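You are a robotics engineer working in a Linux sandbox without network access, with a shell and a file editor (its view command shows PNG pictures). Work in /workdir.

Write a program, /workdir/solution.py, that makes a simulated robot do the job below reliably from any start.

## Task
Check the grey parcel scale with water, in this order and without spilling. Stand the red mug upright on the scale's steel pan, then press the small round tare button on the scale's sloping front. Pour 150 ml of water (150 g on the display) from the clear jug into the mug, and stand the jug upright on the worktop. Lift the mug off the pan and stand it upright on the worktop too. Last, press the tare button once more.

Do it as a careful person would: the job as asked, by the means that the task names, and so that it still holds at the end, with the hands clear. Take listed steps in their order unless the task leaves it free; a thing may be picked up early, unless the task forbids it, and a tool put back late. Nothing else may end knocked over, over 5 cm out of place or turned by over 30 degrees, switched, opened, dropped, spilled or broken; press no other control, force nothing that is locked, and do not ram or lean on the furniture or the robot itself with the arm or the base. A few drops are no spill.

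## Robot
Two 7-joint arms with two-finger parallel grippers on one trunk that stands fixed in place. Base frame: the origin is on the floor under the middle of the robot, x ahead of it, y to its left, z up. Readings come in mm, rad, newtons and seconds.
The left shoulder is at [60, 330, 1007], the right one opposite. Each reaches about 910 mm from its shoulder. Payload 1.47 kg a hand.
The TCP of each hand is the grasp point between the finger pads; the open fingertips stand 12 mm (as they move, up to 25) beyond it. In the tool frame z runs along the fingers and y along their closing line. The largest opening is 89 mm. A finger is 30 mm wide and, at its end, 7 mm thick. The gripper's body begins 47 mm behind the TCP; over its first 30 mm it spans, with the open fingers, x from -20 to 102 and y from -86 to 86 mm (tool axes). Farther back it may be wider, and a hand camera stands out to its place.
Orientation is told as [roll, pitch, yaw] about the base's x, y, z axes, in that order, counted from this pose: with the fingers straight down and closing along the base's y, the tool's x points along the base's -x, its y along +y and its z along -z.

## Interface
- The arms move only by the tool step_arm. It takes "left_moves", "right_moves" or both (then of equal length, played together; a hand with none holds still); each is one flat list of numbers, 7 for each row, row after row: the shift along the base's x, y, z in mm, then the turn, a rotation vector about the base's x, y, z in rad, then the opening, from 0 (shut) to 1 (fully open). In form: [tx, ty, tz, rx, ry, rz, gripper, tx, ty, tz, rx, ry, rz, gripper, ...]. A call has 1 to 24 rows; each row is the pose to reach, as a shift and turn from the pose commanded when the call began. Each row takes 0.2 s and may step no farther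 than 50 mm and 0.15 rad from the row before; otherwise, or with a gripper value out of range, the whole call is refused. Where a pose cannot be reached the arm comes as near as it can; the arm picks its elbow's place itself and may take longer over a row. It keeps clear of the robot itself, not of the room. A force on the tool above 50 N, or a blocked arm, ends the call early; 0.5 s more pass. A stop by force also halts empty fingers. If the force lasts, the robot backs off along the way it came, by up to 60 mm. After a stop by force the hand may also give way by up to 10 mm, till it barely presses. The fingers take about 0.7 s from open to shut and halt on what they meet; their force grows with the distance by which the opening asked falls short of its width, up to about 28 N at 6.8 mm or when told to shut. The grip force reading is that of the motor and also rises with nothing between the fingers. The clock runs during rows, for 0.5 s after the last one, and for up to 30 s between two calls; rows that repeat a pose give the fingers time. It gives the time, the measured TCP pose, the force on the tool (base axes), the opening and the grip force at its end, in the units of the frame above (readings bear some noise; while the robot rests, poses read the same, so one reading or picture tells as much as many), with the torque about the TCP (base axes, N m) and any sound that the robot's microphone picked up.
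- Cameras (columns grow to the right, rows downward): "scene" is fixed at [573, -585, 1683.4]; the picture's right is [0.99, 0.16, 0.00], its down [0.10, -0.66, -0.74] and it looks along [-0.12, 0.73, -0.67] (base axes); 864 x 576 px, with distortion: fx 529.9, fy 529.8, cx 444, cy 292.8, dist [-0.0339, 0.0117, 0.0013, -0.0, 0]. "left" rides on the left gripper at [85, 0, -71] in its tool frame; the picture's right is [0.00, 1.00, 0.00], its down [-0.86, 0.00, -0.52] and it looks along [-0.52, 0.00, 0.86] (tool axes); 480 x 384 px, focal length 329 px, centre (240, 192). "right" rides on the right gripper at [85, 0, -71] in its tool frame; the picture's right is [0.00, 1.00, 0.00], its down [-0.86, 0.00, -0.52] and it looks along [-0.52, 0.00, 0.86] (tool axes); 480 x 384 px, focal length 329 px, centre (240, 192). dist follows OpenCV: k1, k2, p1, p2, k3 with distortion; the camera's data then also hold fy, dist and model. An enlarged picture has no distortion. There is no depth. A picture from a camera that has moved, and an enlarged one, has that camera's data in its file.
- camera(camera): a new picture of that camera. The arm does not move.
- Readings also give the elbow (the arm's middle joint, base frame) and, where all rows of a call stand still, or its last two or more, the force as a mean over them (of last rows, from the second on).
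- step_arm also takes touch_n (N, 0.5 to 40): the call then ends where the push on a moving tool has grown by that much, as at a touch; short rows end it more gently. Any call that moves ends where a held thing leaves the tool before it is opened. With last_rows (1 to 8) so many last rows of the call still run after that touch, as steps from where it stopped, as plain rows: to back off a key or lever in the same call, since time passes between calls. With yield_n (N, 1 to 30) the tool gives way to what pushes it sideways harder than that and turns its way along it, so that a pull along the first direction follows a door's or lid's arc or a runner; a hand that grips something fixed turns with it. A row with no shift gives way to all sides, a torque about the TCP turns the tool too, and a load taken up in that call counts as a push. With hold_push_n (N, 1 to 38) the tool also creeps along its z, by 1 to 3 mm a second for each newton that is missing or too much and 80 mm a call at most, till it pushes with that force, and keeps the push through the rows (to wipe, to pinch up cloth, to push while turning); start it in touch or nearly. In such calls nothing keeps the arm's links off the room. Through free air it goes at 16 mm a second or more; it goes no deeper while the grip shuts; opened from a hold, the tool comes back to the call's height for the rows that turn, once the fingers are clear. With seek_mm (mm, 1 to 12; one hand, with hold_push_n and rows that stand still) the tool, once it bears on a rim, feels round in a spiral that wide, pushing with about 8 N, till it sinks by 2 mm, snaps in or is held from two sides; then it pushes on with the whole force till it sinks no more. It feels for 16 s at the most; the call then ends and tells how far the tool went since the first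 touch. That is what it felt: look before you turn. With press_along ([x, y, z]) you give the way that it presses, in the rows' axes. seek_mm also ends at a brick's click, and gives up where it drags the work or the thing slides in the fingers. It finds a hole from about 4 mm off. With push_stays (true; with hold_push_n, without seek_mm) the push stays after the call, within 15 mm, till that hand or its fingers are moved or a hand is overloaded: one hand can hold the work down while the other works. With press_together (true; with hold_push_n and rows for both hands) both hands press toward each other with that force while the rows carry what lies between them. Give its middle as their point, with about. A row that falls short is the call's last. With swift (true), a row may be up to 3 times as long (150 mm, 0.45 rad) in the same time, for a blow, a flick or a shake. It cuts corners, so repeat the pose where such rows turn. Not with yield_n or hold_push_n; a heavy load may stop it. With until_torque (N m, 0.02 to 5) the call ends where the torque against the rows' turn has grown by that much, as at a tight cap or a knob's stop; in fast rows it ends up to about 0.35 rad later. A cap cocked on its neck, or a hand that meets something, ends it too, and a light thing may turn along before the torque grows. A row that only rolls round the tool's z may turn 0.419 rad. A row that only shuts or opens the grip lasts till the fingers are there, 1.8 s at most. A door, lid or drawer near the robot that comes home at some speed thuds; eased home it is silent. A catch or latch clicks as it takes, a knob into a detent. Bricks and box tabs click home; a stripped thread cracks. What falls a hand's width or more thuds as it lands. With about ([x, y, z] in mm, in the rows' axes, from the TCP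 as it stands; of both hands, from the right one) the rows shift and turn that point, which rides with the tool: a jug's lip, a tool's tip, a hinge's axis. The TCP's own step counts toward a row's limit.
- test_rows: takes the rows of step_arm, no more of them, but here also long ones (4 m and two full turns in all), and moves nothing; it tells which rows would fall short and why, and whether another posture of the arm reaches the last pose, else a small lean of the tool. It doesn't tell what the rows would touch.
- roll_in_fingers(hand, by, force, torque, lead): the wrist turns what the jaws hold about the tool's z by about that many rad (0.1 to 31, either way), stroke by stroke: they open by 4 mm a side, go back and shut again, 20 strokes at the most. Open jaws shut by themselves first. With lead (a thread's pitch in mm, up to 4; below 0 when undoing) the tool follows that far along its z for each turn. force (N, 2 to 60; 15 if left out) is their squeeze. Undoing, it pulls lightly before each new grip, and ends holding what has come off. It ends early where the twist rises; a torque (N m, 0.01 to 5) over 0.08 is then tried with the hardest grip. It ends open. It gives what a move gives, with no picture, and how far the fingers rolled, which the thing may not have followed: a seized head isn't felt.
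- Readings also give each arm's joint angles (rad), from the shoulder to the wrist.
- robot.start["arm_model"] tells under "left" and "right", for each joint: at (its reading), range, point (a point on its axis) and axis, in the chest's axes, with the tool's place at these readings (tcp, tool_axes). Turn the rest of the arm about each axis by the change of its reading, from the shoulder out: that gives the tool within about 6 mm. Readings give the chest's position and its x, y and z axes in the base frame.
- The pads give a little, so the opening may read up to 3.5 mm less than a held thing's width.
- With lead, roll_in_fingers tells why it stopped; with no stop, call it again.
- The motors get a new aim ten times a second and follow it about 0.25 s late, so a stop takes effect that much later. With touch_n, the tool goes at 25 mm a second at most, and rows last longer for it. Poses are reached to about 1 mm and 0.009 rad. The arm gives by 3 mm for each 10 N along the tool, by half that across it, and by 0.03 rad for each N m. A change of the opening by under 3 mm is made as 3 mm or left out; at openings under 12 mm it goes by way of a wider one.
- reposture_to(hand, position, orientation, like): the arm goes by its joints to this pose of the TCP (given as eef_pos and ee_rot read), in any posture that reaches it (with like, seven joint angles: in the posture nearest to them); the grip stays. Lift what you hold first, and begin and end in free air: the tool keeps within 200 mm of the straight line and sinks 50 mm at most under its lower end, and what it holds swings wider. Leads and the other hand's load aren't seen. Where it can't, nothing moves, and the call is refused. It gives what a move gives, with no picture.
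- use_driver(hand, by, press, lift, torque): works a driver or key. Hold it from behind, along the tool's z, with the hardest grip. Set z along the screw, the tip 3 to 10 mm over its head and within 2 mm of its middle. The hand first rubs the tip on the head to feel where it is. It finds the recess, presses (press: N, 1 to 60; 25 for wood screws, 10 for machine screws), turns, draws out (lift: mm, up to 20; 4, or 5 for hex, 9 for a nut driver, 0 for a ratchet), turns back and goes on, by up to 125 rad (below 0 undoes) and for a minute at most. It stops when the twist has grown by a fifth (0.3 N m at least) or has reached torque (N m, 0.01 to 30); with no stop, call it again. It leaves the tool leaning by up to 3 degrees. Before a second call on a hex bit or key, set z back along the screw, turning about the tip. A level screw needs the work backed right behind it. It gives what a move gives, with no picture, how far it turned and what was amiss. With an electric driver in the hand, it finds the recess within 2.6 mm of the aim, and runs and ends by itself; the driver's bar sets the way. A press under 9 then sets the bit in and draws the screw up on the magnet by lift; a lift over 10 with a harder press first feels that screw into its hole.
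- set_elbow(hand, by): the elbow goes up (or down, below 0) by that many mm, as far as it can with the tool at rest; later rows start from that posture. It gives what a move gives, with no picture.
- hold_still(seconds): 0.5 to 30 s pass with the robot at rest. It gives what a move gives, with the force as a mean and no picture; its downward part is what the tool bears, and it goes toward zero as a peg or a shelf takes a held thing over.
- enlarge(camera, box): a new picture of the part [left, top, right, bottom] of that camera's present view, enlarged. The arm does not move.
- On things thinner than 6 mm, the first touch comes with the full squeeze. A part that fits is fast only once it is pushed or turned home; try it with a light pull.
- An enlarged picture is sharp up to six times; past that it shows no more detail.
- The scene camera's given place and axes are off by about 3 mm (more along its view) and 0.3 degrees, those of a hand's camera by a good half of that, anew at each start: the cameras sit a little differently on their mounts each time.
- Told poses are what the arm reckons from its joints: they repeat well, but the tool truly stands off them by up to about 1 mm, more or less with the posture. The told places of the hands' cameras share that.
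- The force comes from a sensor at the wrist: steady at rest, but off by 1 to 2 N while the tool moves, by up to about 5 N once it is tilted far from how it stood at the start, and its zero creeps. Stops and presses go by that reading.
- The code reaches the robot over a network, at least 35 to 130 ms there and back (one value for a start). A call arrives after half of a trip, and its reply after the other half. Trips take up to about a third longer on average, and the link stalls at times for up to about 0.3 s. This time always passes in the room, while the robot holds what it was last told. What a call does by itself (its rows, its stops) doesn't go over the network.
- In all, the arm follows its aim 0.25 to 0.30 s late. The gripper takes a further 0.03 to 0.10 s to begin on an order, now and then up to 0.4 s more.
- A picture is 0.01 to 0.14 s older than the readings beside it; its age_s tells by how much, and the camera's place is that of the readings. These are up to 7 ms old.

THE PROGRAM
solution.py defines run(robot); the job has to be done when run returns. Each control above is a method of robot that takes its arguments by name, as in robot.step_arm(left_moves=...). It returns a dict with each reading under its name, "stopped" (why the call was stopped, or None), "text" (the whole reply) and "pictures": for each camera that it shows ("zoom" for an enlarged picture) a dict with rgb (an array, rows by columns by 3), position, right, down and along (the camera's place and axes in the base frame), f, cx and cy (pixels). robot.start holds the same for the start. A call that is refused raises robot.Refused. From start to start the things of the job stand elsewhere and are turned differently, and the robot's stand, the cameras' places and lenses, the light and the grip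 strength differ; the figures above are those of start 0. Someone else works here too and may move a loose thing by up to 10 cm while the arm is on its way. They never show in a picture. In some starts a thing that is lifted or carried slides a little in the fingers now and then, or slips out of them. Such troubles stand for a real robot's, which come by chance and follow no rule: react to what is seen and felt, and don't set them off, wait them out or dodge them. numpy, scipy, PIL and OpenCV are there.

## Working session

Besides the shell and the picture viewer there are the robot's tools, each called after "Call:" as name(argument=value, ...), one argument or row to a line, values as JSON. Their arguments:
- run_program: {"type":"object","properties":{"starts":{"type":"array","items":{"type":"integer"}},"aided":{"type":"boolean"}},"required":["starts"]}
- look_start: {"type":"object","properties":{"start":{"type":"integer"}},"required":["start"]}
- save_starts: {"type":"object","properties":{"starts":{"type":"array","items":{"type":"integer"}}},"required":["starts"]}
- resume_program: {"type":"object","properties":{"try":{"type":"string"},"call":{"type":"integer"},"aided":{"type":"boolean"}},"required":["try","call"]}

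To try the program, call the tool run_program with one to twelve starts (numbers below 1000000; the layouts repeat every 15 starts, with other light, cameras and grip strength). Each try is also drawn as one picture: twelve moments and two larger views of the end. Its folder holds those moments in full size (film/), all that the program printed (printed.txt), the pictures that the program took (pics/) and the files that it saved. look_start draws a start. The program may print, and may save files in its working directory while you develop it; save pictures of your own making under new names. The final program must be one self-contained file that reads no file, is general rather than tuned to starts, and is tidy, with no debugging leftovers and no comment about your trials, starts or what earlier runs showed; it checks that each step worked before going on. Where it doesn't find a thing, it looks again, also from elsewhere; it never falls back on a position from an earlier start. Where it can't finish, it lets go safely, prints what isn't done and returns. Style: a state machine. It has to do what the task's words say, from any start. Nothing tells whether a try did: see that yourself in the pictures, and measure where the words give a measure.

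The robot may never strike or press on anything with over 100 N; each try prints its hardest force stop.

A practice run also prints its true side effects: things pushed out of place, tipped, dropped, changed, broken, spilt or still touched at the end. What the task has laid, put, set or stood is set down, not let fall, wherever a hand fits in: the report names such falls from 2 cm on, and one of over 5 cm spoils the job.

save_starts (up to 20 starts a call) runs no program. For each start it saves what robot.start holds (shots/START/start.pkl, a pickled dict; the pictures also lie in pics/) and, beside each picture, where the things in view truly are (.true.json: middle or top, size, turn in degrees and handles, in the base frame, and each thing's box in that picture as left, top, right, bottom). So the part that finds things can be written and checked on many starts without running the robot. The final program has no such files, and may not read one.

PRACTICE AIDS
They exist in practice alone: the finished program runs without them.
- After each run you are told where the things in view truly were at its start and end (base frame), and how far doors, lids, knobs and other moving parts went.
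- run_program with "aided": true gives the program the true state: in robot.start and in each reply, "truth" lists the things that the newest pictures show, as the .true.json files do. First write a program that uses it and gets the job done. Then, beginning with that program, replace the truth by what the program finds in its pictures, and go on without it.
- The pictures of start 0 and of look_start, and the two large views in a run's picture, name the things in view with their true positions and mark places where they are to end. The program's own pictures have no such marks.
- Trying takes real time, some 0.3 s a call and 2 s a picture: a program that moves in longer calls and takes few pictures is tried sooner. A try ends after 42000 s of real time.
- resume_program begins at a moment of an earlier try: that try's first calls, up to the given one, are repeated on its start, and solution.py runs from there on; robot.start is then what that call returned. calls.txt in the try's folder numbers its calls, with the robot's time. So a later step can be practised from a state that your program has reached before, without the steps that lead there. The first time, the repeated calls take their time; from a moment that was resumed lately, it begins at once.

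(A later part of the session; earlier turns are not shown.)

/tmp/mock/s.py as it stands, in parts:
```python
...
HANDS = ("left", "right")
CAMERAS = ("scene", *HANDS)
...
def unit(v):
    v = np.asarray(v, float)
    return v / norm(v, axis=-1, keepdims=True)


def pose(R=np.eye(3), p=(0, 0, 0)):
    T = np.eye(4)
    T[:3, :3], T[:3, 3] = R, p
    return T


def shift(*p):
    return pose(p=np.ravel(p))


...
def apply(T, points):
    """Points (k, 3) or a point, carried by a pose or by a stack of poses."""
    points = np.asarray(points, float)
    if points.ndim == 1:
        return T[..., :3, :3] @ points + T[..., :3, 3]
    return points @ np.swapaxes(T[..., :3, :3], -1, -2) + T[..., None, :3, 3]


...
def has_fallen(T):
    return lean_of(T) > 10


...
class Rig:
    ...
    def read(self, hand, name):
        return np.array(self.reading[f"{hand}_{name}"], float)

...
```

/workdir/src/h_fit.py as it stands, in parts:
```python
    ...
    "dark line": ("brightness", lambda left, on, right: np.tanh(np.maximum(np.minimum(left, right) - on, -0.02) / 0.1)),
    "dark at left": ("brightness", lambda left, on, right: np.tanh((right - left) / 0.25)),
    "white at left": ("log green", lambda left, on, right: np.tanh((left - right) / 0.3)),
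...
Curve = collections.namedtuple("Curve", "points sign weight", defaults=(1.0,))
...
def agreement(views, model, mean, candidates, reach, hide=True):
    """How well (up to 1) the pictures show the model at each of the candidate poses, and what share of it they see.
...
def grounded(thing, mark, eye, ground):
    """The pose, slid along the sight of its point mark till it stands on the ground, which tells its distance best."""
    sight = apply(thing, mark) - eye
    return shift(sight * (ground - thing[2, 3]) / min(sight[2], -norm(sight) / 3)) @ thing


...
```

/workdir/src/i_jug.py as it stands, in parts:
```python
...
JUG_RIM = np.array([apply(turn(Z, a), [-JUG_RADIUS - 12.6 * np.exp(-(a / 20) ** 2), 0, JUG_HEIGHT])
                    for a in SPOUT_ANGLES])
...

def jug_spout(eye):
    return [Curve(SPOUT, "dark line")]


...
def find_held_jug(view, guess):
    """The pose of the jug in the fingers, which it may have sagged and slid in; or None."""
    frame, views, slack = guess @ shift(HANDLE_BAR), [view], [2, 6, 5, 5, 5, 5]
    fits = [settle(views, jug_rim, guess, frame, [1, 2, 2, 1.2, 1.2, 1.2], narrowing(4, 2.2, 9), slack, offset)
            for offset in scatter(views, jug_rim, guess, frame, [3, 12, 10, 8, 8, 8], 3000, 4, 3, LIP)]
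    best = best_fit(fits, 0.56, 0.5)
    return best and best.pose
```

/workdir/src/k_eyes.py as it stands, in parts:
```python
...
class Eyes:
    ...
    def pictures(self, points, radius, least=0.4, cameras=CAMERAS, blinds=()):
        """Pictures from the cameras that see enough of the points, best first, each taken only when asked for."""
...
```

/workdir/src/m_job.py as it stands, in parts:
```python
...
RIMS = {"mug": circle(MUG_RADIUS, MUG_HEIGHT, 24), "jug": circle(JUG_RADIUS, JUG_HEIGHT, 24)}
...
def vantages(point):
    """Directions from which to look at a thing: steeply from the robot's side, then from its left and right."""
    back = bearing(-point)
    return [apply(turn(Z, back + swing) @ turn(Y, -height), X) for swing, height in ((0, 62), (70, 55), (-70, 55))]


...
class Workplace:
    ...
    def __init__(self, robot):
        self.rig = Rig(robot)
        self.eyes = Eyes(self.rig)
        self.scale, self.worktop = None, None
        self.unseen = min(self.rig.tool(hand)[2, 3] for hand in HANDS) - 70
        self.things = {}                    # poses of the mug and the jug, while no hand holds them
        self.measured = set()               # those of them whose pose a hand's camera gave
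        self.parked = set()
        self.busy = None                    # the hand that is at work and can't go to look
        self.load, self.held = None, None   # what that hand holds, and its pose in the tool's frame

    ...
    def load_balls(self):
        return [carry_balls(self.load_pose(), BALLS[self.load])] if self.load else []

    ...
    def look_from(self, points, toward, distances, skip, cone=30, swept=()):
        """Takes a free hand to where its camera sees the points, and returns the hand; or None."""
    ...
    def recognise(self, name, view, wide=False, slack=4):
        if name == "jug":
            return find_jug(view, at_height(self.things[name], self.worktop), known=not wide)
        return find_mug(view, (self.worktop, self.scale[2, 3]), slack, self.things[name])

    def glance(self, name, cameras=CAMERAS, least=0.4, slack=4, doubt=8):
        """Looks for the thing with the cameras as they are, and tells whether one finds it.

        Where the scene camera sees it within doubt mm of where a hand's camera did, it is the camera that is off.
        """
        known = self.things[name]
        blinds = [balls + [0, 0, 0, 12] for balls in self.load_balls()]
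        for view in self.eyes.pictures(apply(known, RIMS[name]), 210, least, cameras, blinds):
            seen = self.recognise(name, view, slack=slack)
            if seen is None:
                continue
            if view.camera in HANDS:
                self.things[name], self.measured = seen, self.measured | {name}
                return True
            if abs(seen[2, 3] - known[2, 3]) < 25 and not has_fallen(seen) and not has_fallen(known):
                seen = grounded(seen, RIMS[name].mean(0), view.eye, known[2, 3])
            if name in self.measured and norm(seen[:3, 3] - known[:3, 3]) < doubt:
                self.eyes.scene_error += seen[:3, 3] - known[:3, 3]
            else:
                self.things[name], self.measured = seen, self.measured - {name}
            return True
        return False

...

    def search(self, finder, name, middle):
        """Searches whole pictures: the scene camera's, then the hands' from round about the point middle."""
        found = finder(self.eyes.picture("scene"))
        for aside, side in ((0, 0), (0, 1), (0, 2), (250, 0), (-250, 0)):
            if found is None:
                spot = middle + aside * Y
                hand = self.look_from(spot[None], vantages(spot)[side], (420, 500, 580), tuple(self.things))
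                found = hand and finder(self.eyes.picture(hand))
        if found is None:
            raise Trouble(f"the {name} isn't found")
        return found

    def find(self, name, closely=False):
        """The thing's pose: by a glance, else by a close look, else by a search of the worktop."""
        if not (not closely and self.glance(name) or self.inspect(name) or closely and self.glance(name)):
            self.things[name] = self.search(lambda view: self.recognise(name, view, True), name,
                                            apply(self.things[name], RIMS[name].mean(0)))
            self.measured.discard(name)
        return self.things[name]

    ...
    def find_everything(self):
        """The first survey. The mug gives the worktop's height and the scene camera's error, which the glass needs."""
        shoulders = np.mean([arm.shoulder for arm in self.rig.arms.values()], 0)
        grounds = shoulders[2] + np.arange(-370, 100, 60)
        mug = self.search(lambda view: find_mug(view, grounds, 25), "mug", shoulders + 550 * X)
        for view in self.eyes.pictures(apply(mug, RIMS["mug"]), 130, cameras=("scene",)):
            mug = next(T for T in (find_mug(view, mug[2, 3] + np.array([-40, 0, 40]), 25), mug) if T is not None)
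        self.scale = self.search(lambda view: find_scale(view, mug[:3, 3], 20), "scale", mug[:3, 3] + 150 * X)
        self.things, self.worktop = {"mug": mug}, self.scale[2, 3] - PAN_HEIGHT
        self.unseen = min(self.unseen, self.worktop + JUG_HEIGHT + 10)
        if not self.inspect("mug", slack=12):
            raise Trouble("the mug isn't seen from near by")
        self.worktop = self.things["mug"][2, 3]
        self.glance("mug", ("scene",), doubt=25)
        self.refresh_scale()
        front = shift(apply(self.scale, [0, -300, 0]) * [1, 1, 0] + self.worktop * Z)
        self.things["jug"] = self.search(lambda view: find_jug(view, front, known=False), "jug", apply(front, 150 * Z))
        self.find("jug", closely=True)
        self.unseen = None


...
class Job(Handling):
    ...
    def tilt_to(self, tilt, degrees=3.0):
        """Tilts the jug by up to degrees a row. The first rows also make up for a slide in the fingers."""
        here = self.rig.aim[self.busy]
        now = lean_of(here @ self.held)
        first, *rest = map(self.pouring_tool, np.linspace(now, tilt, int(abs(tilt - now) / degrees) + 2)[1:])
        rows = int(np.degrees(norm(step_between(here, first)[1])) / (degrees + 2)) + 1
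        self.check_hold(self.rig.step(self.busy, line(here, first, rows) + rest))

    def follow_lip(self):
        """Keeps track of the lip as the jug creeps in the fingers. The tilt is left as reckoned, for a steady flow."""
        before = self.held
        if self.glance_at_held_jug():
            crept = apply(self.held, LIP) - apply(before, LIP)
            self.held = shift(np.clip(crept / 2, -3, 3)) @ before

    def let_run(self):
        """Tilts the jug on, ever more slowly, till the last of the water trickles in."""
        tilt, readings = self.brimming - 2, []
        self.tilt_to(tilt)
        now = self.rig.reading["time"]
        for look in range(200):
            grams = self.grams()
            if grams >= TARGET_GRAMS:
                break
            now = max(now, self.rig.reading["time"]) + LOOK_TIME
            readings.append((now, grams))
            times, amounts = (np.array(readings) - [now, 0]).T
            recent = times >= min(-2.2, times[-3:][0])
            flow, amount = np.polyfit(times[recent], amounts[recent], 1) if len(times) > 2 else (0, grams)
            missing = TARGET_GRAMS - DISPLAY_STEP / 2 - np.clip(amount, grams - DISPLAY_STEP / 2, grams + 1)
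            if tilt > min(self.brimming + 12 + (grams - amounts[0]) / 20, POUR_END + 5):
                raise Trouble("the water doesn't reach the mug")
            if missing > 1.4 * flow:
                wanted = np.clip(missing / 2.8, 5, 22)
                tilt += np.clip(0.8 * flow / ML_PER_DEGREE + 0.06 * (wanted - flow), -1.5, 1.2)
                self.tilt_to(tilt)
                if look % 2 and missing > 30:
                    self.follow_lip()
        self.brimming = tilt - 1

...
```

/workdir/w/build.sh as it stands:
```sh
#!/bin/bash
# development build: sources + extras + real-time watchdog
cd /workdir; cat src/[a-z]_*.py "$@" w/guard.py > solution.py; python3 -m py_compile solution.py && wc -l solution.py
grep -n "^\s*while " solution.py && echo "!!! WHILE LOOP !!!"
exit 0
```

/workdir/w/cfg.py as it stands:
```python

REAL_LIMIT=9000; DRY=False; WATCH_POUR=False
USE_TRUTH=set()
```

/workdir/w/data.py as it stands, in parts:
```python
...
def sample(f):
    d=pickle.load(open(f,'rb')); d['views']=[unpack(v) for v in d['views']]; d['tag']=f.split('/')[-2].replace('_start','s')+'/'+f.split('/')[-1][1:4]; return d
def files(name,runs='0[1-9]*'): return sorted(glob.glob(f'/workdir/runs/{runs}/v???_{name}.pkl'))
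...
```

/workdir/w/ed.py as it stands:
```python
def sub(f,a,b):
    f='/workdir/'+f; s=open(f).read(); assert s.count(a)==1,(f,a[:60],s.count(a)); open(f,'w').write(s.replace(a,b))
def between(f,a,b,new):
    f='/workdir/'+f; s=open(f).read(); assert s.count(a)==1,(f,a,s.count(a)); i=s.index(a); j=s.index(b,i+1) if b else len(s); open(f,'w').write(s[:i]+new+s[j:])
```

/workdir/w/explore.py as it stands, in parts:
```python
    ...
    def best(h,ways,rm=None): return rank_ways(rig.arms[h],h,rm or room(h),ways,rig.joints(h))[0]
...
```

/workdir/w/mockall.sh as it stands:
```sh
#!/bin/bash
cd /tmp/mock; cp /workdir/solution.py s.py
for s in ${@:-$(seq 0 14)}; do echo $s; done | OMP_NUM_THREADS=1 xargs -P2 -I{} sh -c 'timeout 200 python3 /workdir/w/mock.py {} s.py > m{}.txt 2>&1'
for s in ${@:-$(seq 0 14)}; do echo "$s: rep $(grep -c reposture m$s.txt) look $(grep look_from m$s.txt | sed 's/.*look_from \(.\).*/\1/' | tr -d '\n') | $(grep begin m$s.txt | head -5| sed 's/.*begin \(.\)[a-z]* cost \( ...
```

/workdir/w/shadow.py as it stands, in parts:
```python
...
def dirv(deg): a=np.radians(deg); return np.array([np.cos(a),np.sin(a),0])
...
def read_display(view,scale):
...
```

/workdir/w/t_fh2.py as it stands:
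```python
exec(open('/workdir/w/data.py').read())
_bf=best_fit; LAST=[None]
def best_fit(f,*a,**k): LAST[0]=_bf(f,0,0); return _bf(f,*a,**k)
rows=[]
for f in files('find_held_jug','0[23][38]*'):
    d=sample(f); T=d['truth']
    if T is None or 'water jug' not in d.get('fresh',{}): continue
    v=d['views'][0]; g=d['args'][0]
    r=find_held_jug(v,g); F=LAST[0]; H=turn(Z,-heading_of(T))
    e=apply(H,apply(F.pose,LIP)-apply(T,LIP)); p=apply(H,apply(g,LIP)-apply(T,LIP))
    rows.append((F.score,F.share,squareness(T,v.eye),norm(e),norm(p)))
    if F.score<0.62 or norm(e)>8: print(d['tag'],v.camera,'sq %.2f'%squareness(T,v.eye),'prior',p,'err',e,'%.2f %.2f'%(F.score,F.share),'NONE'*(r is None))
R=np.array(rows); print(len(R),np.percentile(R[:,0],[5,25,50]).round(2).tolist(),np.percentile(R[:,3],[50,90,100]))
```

```bash
cd /workdir && python3 - <<'E'
import sys; sys.path.insert(0,'w')
from ed import *
f='src/m_job.py'
sub(f,"""        self.parked = set()
""","""        self.sightings = {}                 # where the scene camera saw them last, its error included
        self.parked = set()
""")
between(f,"    def glance(self, name,","    def search(",'''    def glance(self, name, cameras=CAMERAS, least=0.4, slack=4, unmoved=False):
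        """Looks for the thing with the cameras as they are, and returns the camera that finds it; or None."""
        blinds = [balls + [0, 0, 0, 12] for balls in self.load_balls()]
        for view in self.eyes.pictures(apply(self.things[name], RIMS[name]), 210, least, cameras, blinds):
            seen = self.recognise(name, view, slack=slack)
            if seen is None:
                continue
            if view.camera in HANDS:
                self.things[name], self.measured = seen, self.measured | {name}
            else:
                self.note_sighting(name, seen, view.eye, unmoved)
            return view.camera
        return None

    def note_sighting(self, name, seen, eye, unmoved):
        """Takes in the pose that the scene camera gives.

        If it is near to that from a hand's camera, or the thing hasn't moved since, it is the scene camera that is off.
        """
        known = self.things[name]
        if abs(seen[2, 3] - known[2, 3]) < 25 and not has_fallen(seen) and not has_fallen(known):
            seen = grounded(seen, RIMS[name].mean(0), eye, known[2, 3])
        sighting, off = seen[:3, 3] + self.eyes.scene_error, seen[:3, 3] - known[:3, 3]
        unmoved = unmoved or norm(sighting - self.sightings.get(name, np.inf)) < 5
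        self.sightings[name] = sighting
        if name in self.measured and norm(off) < (25 if unmoved else 8):
            self.eyes.scene_error += off
        else:
            self.things[name], self.measured = seen, self.measured - {name}

    def inspect(self, name, slack=4):
        """Looks closely at the thing from one side after the other, and returns the hand that finds it; or None."""
        rim = apply(self.things[name], RIMS[name][::3] * [1.9, 1.9, 1])
        for toward, distances in zip(vantages(rim.mean(0)), ((300, 380), (380, 460), (380, 460))):
            hand = self.look_from(rim, toward, distances, (name, "worktop"))
            if hand and self.glance(name, (hand,), slack=slack):
                return hand
        return None

''')
sub(f,"""        if not (not closely and self.glance(name) or self.inspect(name) or closely and self.glance(name)):
""","""        camera = not closely and self.glance(name) or self.inspect(name) or closely and self.glance(name)
        if camera in HANDS:
            self.glance(name, ("scene",), unmoved=True)
        elif not camera:
""")
sub(f,'self.glance("mug", ("scene",), doubt=25)','self.glance("mug", ("scene",), unmoved=True)')
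sub(f,"""            self.held = shift(np.clip(crept / 2, -3, 3)) @ before
""","""            self.held = shift(np.clip(norm(crept) - 3, 0, 8) * unit(crept + 1e-9)) @ before
""")
sub(f,"""        self.tilt_to(tilt)
        now = self.rig.reading["time"]
        for look in range(200):
""","""        self.tilt_to(tilt)
        self.follow_lip()
        now = self.rig.reading["time"]
        for _ in range(200):
""")
sub(f,"if look % 2 and missing > 30:","if missing > 30:")
f='src/i_jug.py'
sub(f,"""def jug_spout(eye):""","""def glinting_rim(eye):
    return [Curve(JUG_RIM, "bright line")]


def jug_spout(eye):""")
sub(f,"""    best = best_fit(fits, 0.56, 0.5)
    return best and best.pose
""","""    best = best_fit(fits, 0.4, 0.5)
    if best is None:
        return None
    glint = agreement(views, glinting_rim, best.pose, best.pose[None], 2.2)[0][0]
    return best.pose if best.score + 0.7 * glint > 0.56 else None
""")
sub('src/h_fit.py','''    "dark at left"''','''    "bright line": ("brightness", lambda left, on, right: np.tanh(np.maximum(on - np.maximum(left, right), 0) / 0.1)),
    "dark at left"''')
E
grep -n "doubt" src/*; cat src/g_display.py; sed -n '20,71p' src/k_eyes.py; timeout 500 python3 w/t_fh2.py | grep -E "NONE|308|312|^103"
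```

```text
# ---------------------------------------------------------------- reading the display

GLYPH_NAMES = "0123456789g"
GLYPH_ART = (
    "  +###+  |  .###   |  +###+  |  ++##+  |    +##+ | ####### |  .###+. |.+#++#++.| .+###+. |  +##+.  | .+##+++.",
    " +#####+ | +####   | ####### | +###### |   .###+ |.####### | +###### |+#######+| ###+### | ######+ | ###+###+",
    " ##. .## |+#+###   |.##. .##.|.##. .##.|   +###+ |.##      | ##+ .#+.|   ...##.|.##. .##.|.##. +## |.##.  ##+",
    ".##   ##.|.. +##   |...   ##.|...   ##.|  .#++#+ |.##      |.##      |     +#+ |.##   ##.|+##   ##.|.##   +#+",
    "+##   ##+|   +##   |     .##.|     +## | .## +#+ |.##+##+. |+#+.+++  |    .##  | ##+ +## |+##   ##+|+##   +#+",
    "+##   ##+|   +##   |    .##+ |   +###. | +#. +#+ |.#######.|+######+ |    ##.  | .#####. |.##. .##+|.##   ##+",
    "+##   ##+|   +##   |   +##+  |   +###+ |.#+  ##+ |.++. .##+|+##. .##.|   .##   | ##++### | +######+|.##. .##+",
    "+##   ##+|   +##   |  +##+   |     .##+|##...##+.|      +#+|+##   ##+|   ##+   |+##   ##+|  +++.+#+| +######+",
    ".##   ##.|   +##   | +##.    |.+.   ##+|#########| ..   +#+|.##   ##+|  .##.   |+#+   +#+|      ##.|  .++.+#+",
    " ##. .## |   +##   |.##+     |+##. .##+|+++++###+|+##. .##+| ##+ .##.|  +##    |+##   ##+|.+#. +## | .+.  ##.",
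    " +#####+ |+#######+|+#######+| #######.|     +#+ |.####### | +###### |  +#+    |.###+###.| ######+ | +##++## ",
    "  +###.  |+#######+|+#######+|  +###+. |     +#+ | .+###+  |  .+##+  |  +#+    | .+###+. | .+###.  |  +###+  ",
)
GLYPHS = np.array([[" .+#".index(c) for row in GLYPH_ART for c in row.split("|")[k]] for k in range(len(GLYPH_NAMES))])
GLYPHS = unit(GLYPHS - GLYPHS.mean(1, keepdims=True))


def glyphs_in(lit, step):
    """The signs in a mask of lit pixels (step mm each), as (sign, middle's column, middle's row) in mm."""
    found = []
    for x, y, width, height, area in cv2.connectedComponentsWithStats(lit.astype(np.uint8))[2][1:]:
        if 2 < height * step < 7 and 4 < width * step < 19 and area > 0.7 * width * height:
            found.append(("-", (x + width / 2) * step, (y + height / 2) * step))
        if not 14 < height * step < 28 or width > 3.3 * height:
            continue
        joined = max(1, round(width / height / 0.77))
        for middle in x + width * (np.arange(joined) + 0.5) / joined:
            cell = cv2.getRectSubPix(lit.astype(np.float32), (round(0.75 * height), int(height)),
                                     (middle - 0.5, y + height / 2 - 0.5))
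            cell = cv2.resize(cell, (9, 12), interpolation=cv2.INTER_AREA).ravel()
            likeness = GLYPHS @ unit(cell - cell.mean() + 1e-6)
            second, best = np.sort(likeness)[-2:]
            sure = best > 0.72 and best - second > 0.03
            found.append((GLYPH_NAMES[likeness.argmax()] if sure else "?", middle * step, (y + height / 2) * step))
    return found


def read_display(view, scale):
    """The grams on the display, or None."""
    step = 0.4
    face = view.flatten("green", apply(scale, WINDOW), scale[:3, 0], -scale[:3, 2], (85, 36), step)
    for threshold in (175, 205, 145, 230, 115):
        signs = glyphs_in(face > threshold, step)
        for _, column, row in (sign for sign in signs if sign[0] == "g"):
            before = sorted((u, sign) for sign, u, v in signs if -85 < u - column < -10 and -11 < v - row < 4)
            text = "".join(sign for _, sign in before)
            spacing = np.diff([u for u, _ in before] + [column])
            if re.fullmatch(r"0|-?[1-9]\d*", text) and spacing[-1] < 31 and np.all(spacing[:-1] < 22):
                return int(text)
    return None


    fingers = settle([view], open_fingers, pose(), pose(), [2.5, 2.5, 2.5, 0, 0, 0], narrowing(3, 0.5, 9))
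    return fingers.pose[:3, 3] * (fingers.score > 0.65)


class Eyes:
    """Chooses cameras and takes their pictures, with the cameras' places corrected for how they sit on their mounts."""

    def __init__(self, rig):
        self.rig, self.first = rig, rig.robot.start["pictures"]
        self.mount_errors = {hand: mount_error(self.first[hand]) for hand in HANDS}
        self.scene_error = np.zeros(3)      # learnt from things that a hand's camera has seen as well

    def wrap_picture(self, camera, picture, blinds=()):
        balls = [self.rig.balls(hand) for hand in HANDS if hand != camera]
        if camera in HANDS:
            balls.append(carry_balls(self.rig.tool(camera), finger_balls(self.rig.width(camera))))
        view = View(picture, camera, np.vstack([*balls, *blinds]))
        error = self.rig.tool(camera)[:3, :3] @ self.mount_errors[camera] if camera in HANDS else self.scene_error
        view.place = shift(-error) @ view.place
        return view

    def outlook(self, camera, blinds=()):
        """What a camera would have in view just now; no picture is taken."""
        view = self.wrap_picture(camera, self.first[camera], blinds)
        if camera in HANDS:
            view.place = self.rig.tool(camera) @ CAMERA_MOUNT
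        return view

    def picture(self, camera, middle=None, radius=0, blinds=()):
        """A new picture, enlarged on the ball round middle."""
        view = self.outlook(camera)
        part = 1 if middle is None else max(2 * radius * view.pixels_per_mm(middle) / view.size[1], 1 / 6)
        if part > 0.8:
            return self.wrap_picture(camera, self.rig.photograph(camera), blinds)
        size = np.ceil(view.size * part)
        corner = np.clip(np.round(view.project(middle) - size / 2), 0, view.size - size)
        box = [int(v) for v in (*corner, *(corner + size))]
        return self.wrap_picture(camera, self.rig.photograph(camera, box), blinds)

    def pictures(self, points, radius, least=0.4, cameras=CAMERAS, blinds=()):
        """Pictures from the cameras that see enough of the points, best first, each taken only when asked for."""
        middle = points.mean(0)
        shares = {camera: self.outlook(camera, blinds).sees(points, spare=-8).mean() for camera in cameras}
        near = {camera: min(self.outlook(camera).pixels_per_mm(middle), 1.0) for camera in cameras}
        for camera in sorted(cameras, key=lambda c: -shares[c] ** 2 * near[c]):
            if shares[camera] >= least:
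                yield self.picture(camera, middle, radius, blinds)

    def grams(self, camera, scale):
        return read_display(self.picture(camera, apply(scale, WINDOW), 65), scale)


028s9/030 right sq 0.36 prior [-0.2 -1.1 -1.8] err [-6.5 11.6  6.1] 0.35 1.00 NONE
028s9/034 right sq 0.34 prior [ 0.5 -2.9 -2.2] err [-5.4 11.7  6.1] 0.43 1.00 NONE
028s9/038 right sq 0.29 prior [ 0.2 -2.3 -2.4] err [-2.3  4.6  0.6] 0.45 0.96 NONE
033s308/038 scene sq 0.38 prior [ 2.  24.6 -1.6] err [ 3.6  0.7 -4.7] 0.48 0.80 NONE
033s308/041 scene sq 0.39 prior [ 1.2 20.3 -1.6] err [ 0.  -4.4 -0.3] 0.49 0.74 NONE
033s308/044 scene sq 0.37 prior [ 1.  20.4 -1.3] err [ 2.  -3.1 -1.8] 0.56 0.74 
033s308/047 scene sq 0.32 prior [-0.  20.  -2.6] err [ 4.3 -0.5 -4.5] 0.52 0.72 NONE
033s312/046 scene sq 0.43 prior [-1.4 -7.2 -2.5] err [1.3 2.5 5.1] 0.56 1.00 
103 [0.52, 0.77, 0.92] [ 3.9  7.9 14.7]
```

```bash
cd /workdir && cp src_bak_032/i_jug.py src_bak_032/h_fit.py src/ && sed -i 's/best = best_fit(fits, 0.56, 0.5)/best = best_fit(fits, 0.46, 0.5)/' src/i_jug.py && cat > w/t_off.py <<'E'
exec(open('/workdir/w/data.py').read())
import collections
C=collections.Counter()
for f in files('read_display','0[23][0389]*')[::2]:
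    d=sample(f); v=d['views'][0]; S=d['args'][0]
    if d['truth'] is None: continue
    for a in range(0,360,90):
        g=read_display(v,shift(13*dirv(a+20))@S); C[v.camera=='scene','ok' if g==d['truth'] else 'none' if g is None else 'WRONG']+=1
print(C)
# a jug that is not there must not be found
n=0;sc=[]
_bf=best_fit; LAST=[None]
def best_fit(f,*a,**k): LAST[0]=_bf(f,0,0); return _bf(f,*a,**k)
for f in files('find_held_jug','033*')[::2]:
    d=sample(f); v=d['views'][0]; g=d['args'][0]
    for s in (-1,1):
        r=find_held_jug(v,shift(s*70*v.place[:3,0])@g); sc.append(LAST[0].score); n+=r is not None
print(n,len(sc),np.round(np.sort(sc)[-8:]*100))
E
timeout 500 python3 w/t_off.py; w/build.sh w/cfg.py w/shadow.py; timeout 400 w/mockall.sh
```

```text
Counter({(True, 'ok'): 272, (False, 'ok'): 176})
2162 solution.py
0: rep 1 look lll | l1.7o89p60 l2.6o0p73 l1.5o44p14 l2.7o89p72 l2.8o0p85  | The display shows 150 g.;OK; 17 s, robot time 202;
1: rep 3 look rrr | l2.1o89p72 l1.8o0p73 l3.6o44p14 l2.6o89p72 l1.8o0p73  | The display shows 150 g.;OK; 16 s, robot time 227;
2: rep 5 look rlllNNrl | l3.2o89p72 l3.5o0p73 l3.1o44p14 l2.0o89p45 r3.7o0p57  | The display shows 150 g.;OK; 18 s, robot time 244;
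3: rep 3 look rll | l3.2o89p72 r4.4o0p51 l4.1o44p14 l3.8o89p72 r4.7o0p51  | The display shows 150 g.;OK; 16 s, robot time 234;
4: rep 0 look rll | l1.4o89p60 l2.2o0p73 l1.4o44p14 l1.8o89p72 l2.4o0p67  | The display shows 150 g.;OK; 17 s, robot time 209;
5: rep 0 look rll | l1.5o89p45 l3.7o0p51 l1.6o44p14 l1.9o89p45 l4.5o0p51  | The display shows 150 g.;OK; 11 s, robot time 202;
6: rep 5 look llllrl | l1.5o89p72 l0.6o0p59 l3.4o44p23 l1.7o89p72 l0.9o0p59  | The display shows 150 g.;OK; 19 s, robot time 230;
7: rep 1 look lll | l1.9o89p72 l3.4o0p69 l1.7o44p14 l1.7o89p84 l3.6o0p85  | The display shows 150 g.;OK; 16 s, robot time 200;
8: rep 3 look rrr | l2.0o89p72 l0.5o0p59 l3.3o44p32 l1.6o89p60 l0.6o0p59  | The display shows 150 g.;OK; 18 s, robot time 212;
9: rep 6 look rlllrl | l1.7o89p60 l1.7o0p67 l3.7o44p4 l2.7o89p72 l1.7o0p67  | The display shows 150 g.;OK; 18 s, robot time 240;
10: rep 5 look rrr | l1.4o89p60 l0.5o0p59 l3.3o44p32 l1.4o89p60 l0.5o0p59  | The display shows 150 g.;OK; 18 s, robot time 217;
11: rep 0 look rlllll | l1.4o89p60 l1.6o0p67 r1.8o44p4 l1.4o89p60 l1.6o0p67  | The display shows 150 g.;OK; 21 s, robot time 227;
12: rep 5 look rllNNNNNNN | l1.7o89p60 l0.4o0p59 l4.0o44p14 l1.8o89p45 l0.4o0p59  | The display shows 150 g.;OK; 17 s, robot time 214;
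13: rep 2 look rll | l3.7o36p60 l3.0o0p73 l1.1o44p14 l3.6o36p60 l2.8o0p85  | The display shows 150 g.;OK; 51 s, robot time 201;
14: rep 1 look rlllrl | l3.7o36p60 l4.9o0p65 l1.0o44p14 l4.6o36p60 l5.2o0p65  | The display shows 150 g.;OK; 26 s, robot time 235;Traceback (most recent call last):
  File "/workdir/w/t_off.py", line 17, in <module>
    r=find_held_jug(v,shift(s*70*v.place[:3,0])@g); sc.append(LAST[0].score); n+=r is not None
                                                              ^^^^^^^^^^^^^
AttributeError: 'NoneType' object has no attribute 'score'
```

```bash
cd /workdir && sed -i 's/_bf(f,0,0)/_bf(f,-9,0)/; s/^for f in files(.read_display.*$/for f in []:/' w/t_off.py && timeout 500 python3 w/t_off.py
```

```text
Counter()
0 46 [12. 14. 14. 16. 18. 19. 26. 52.]
```

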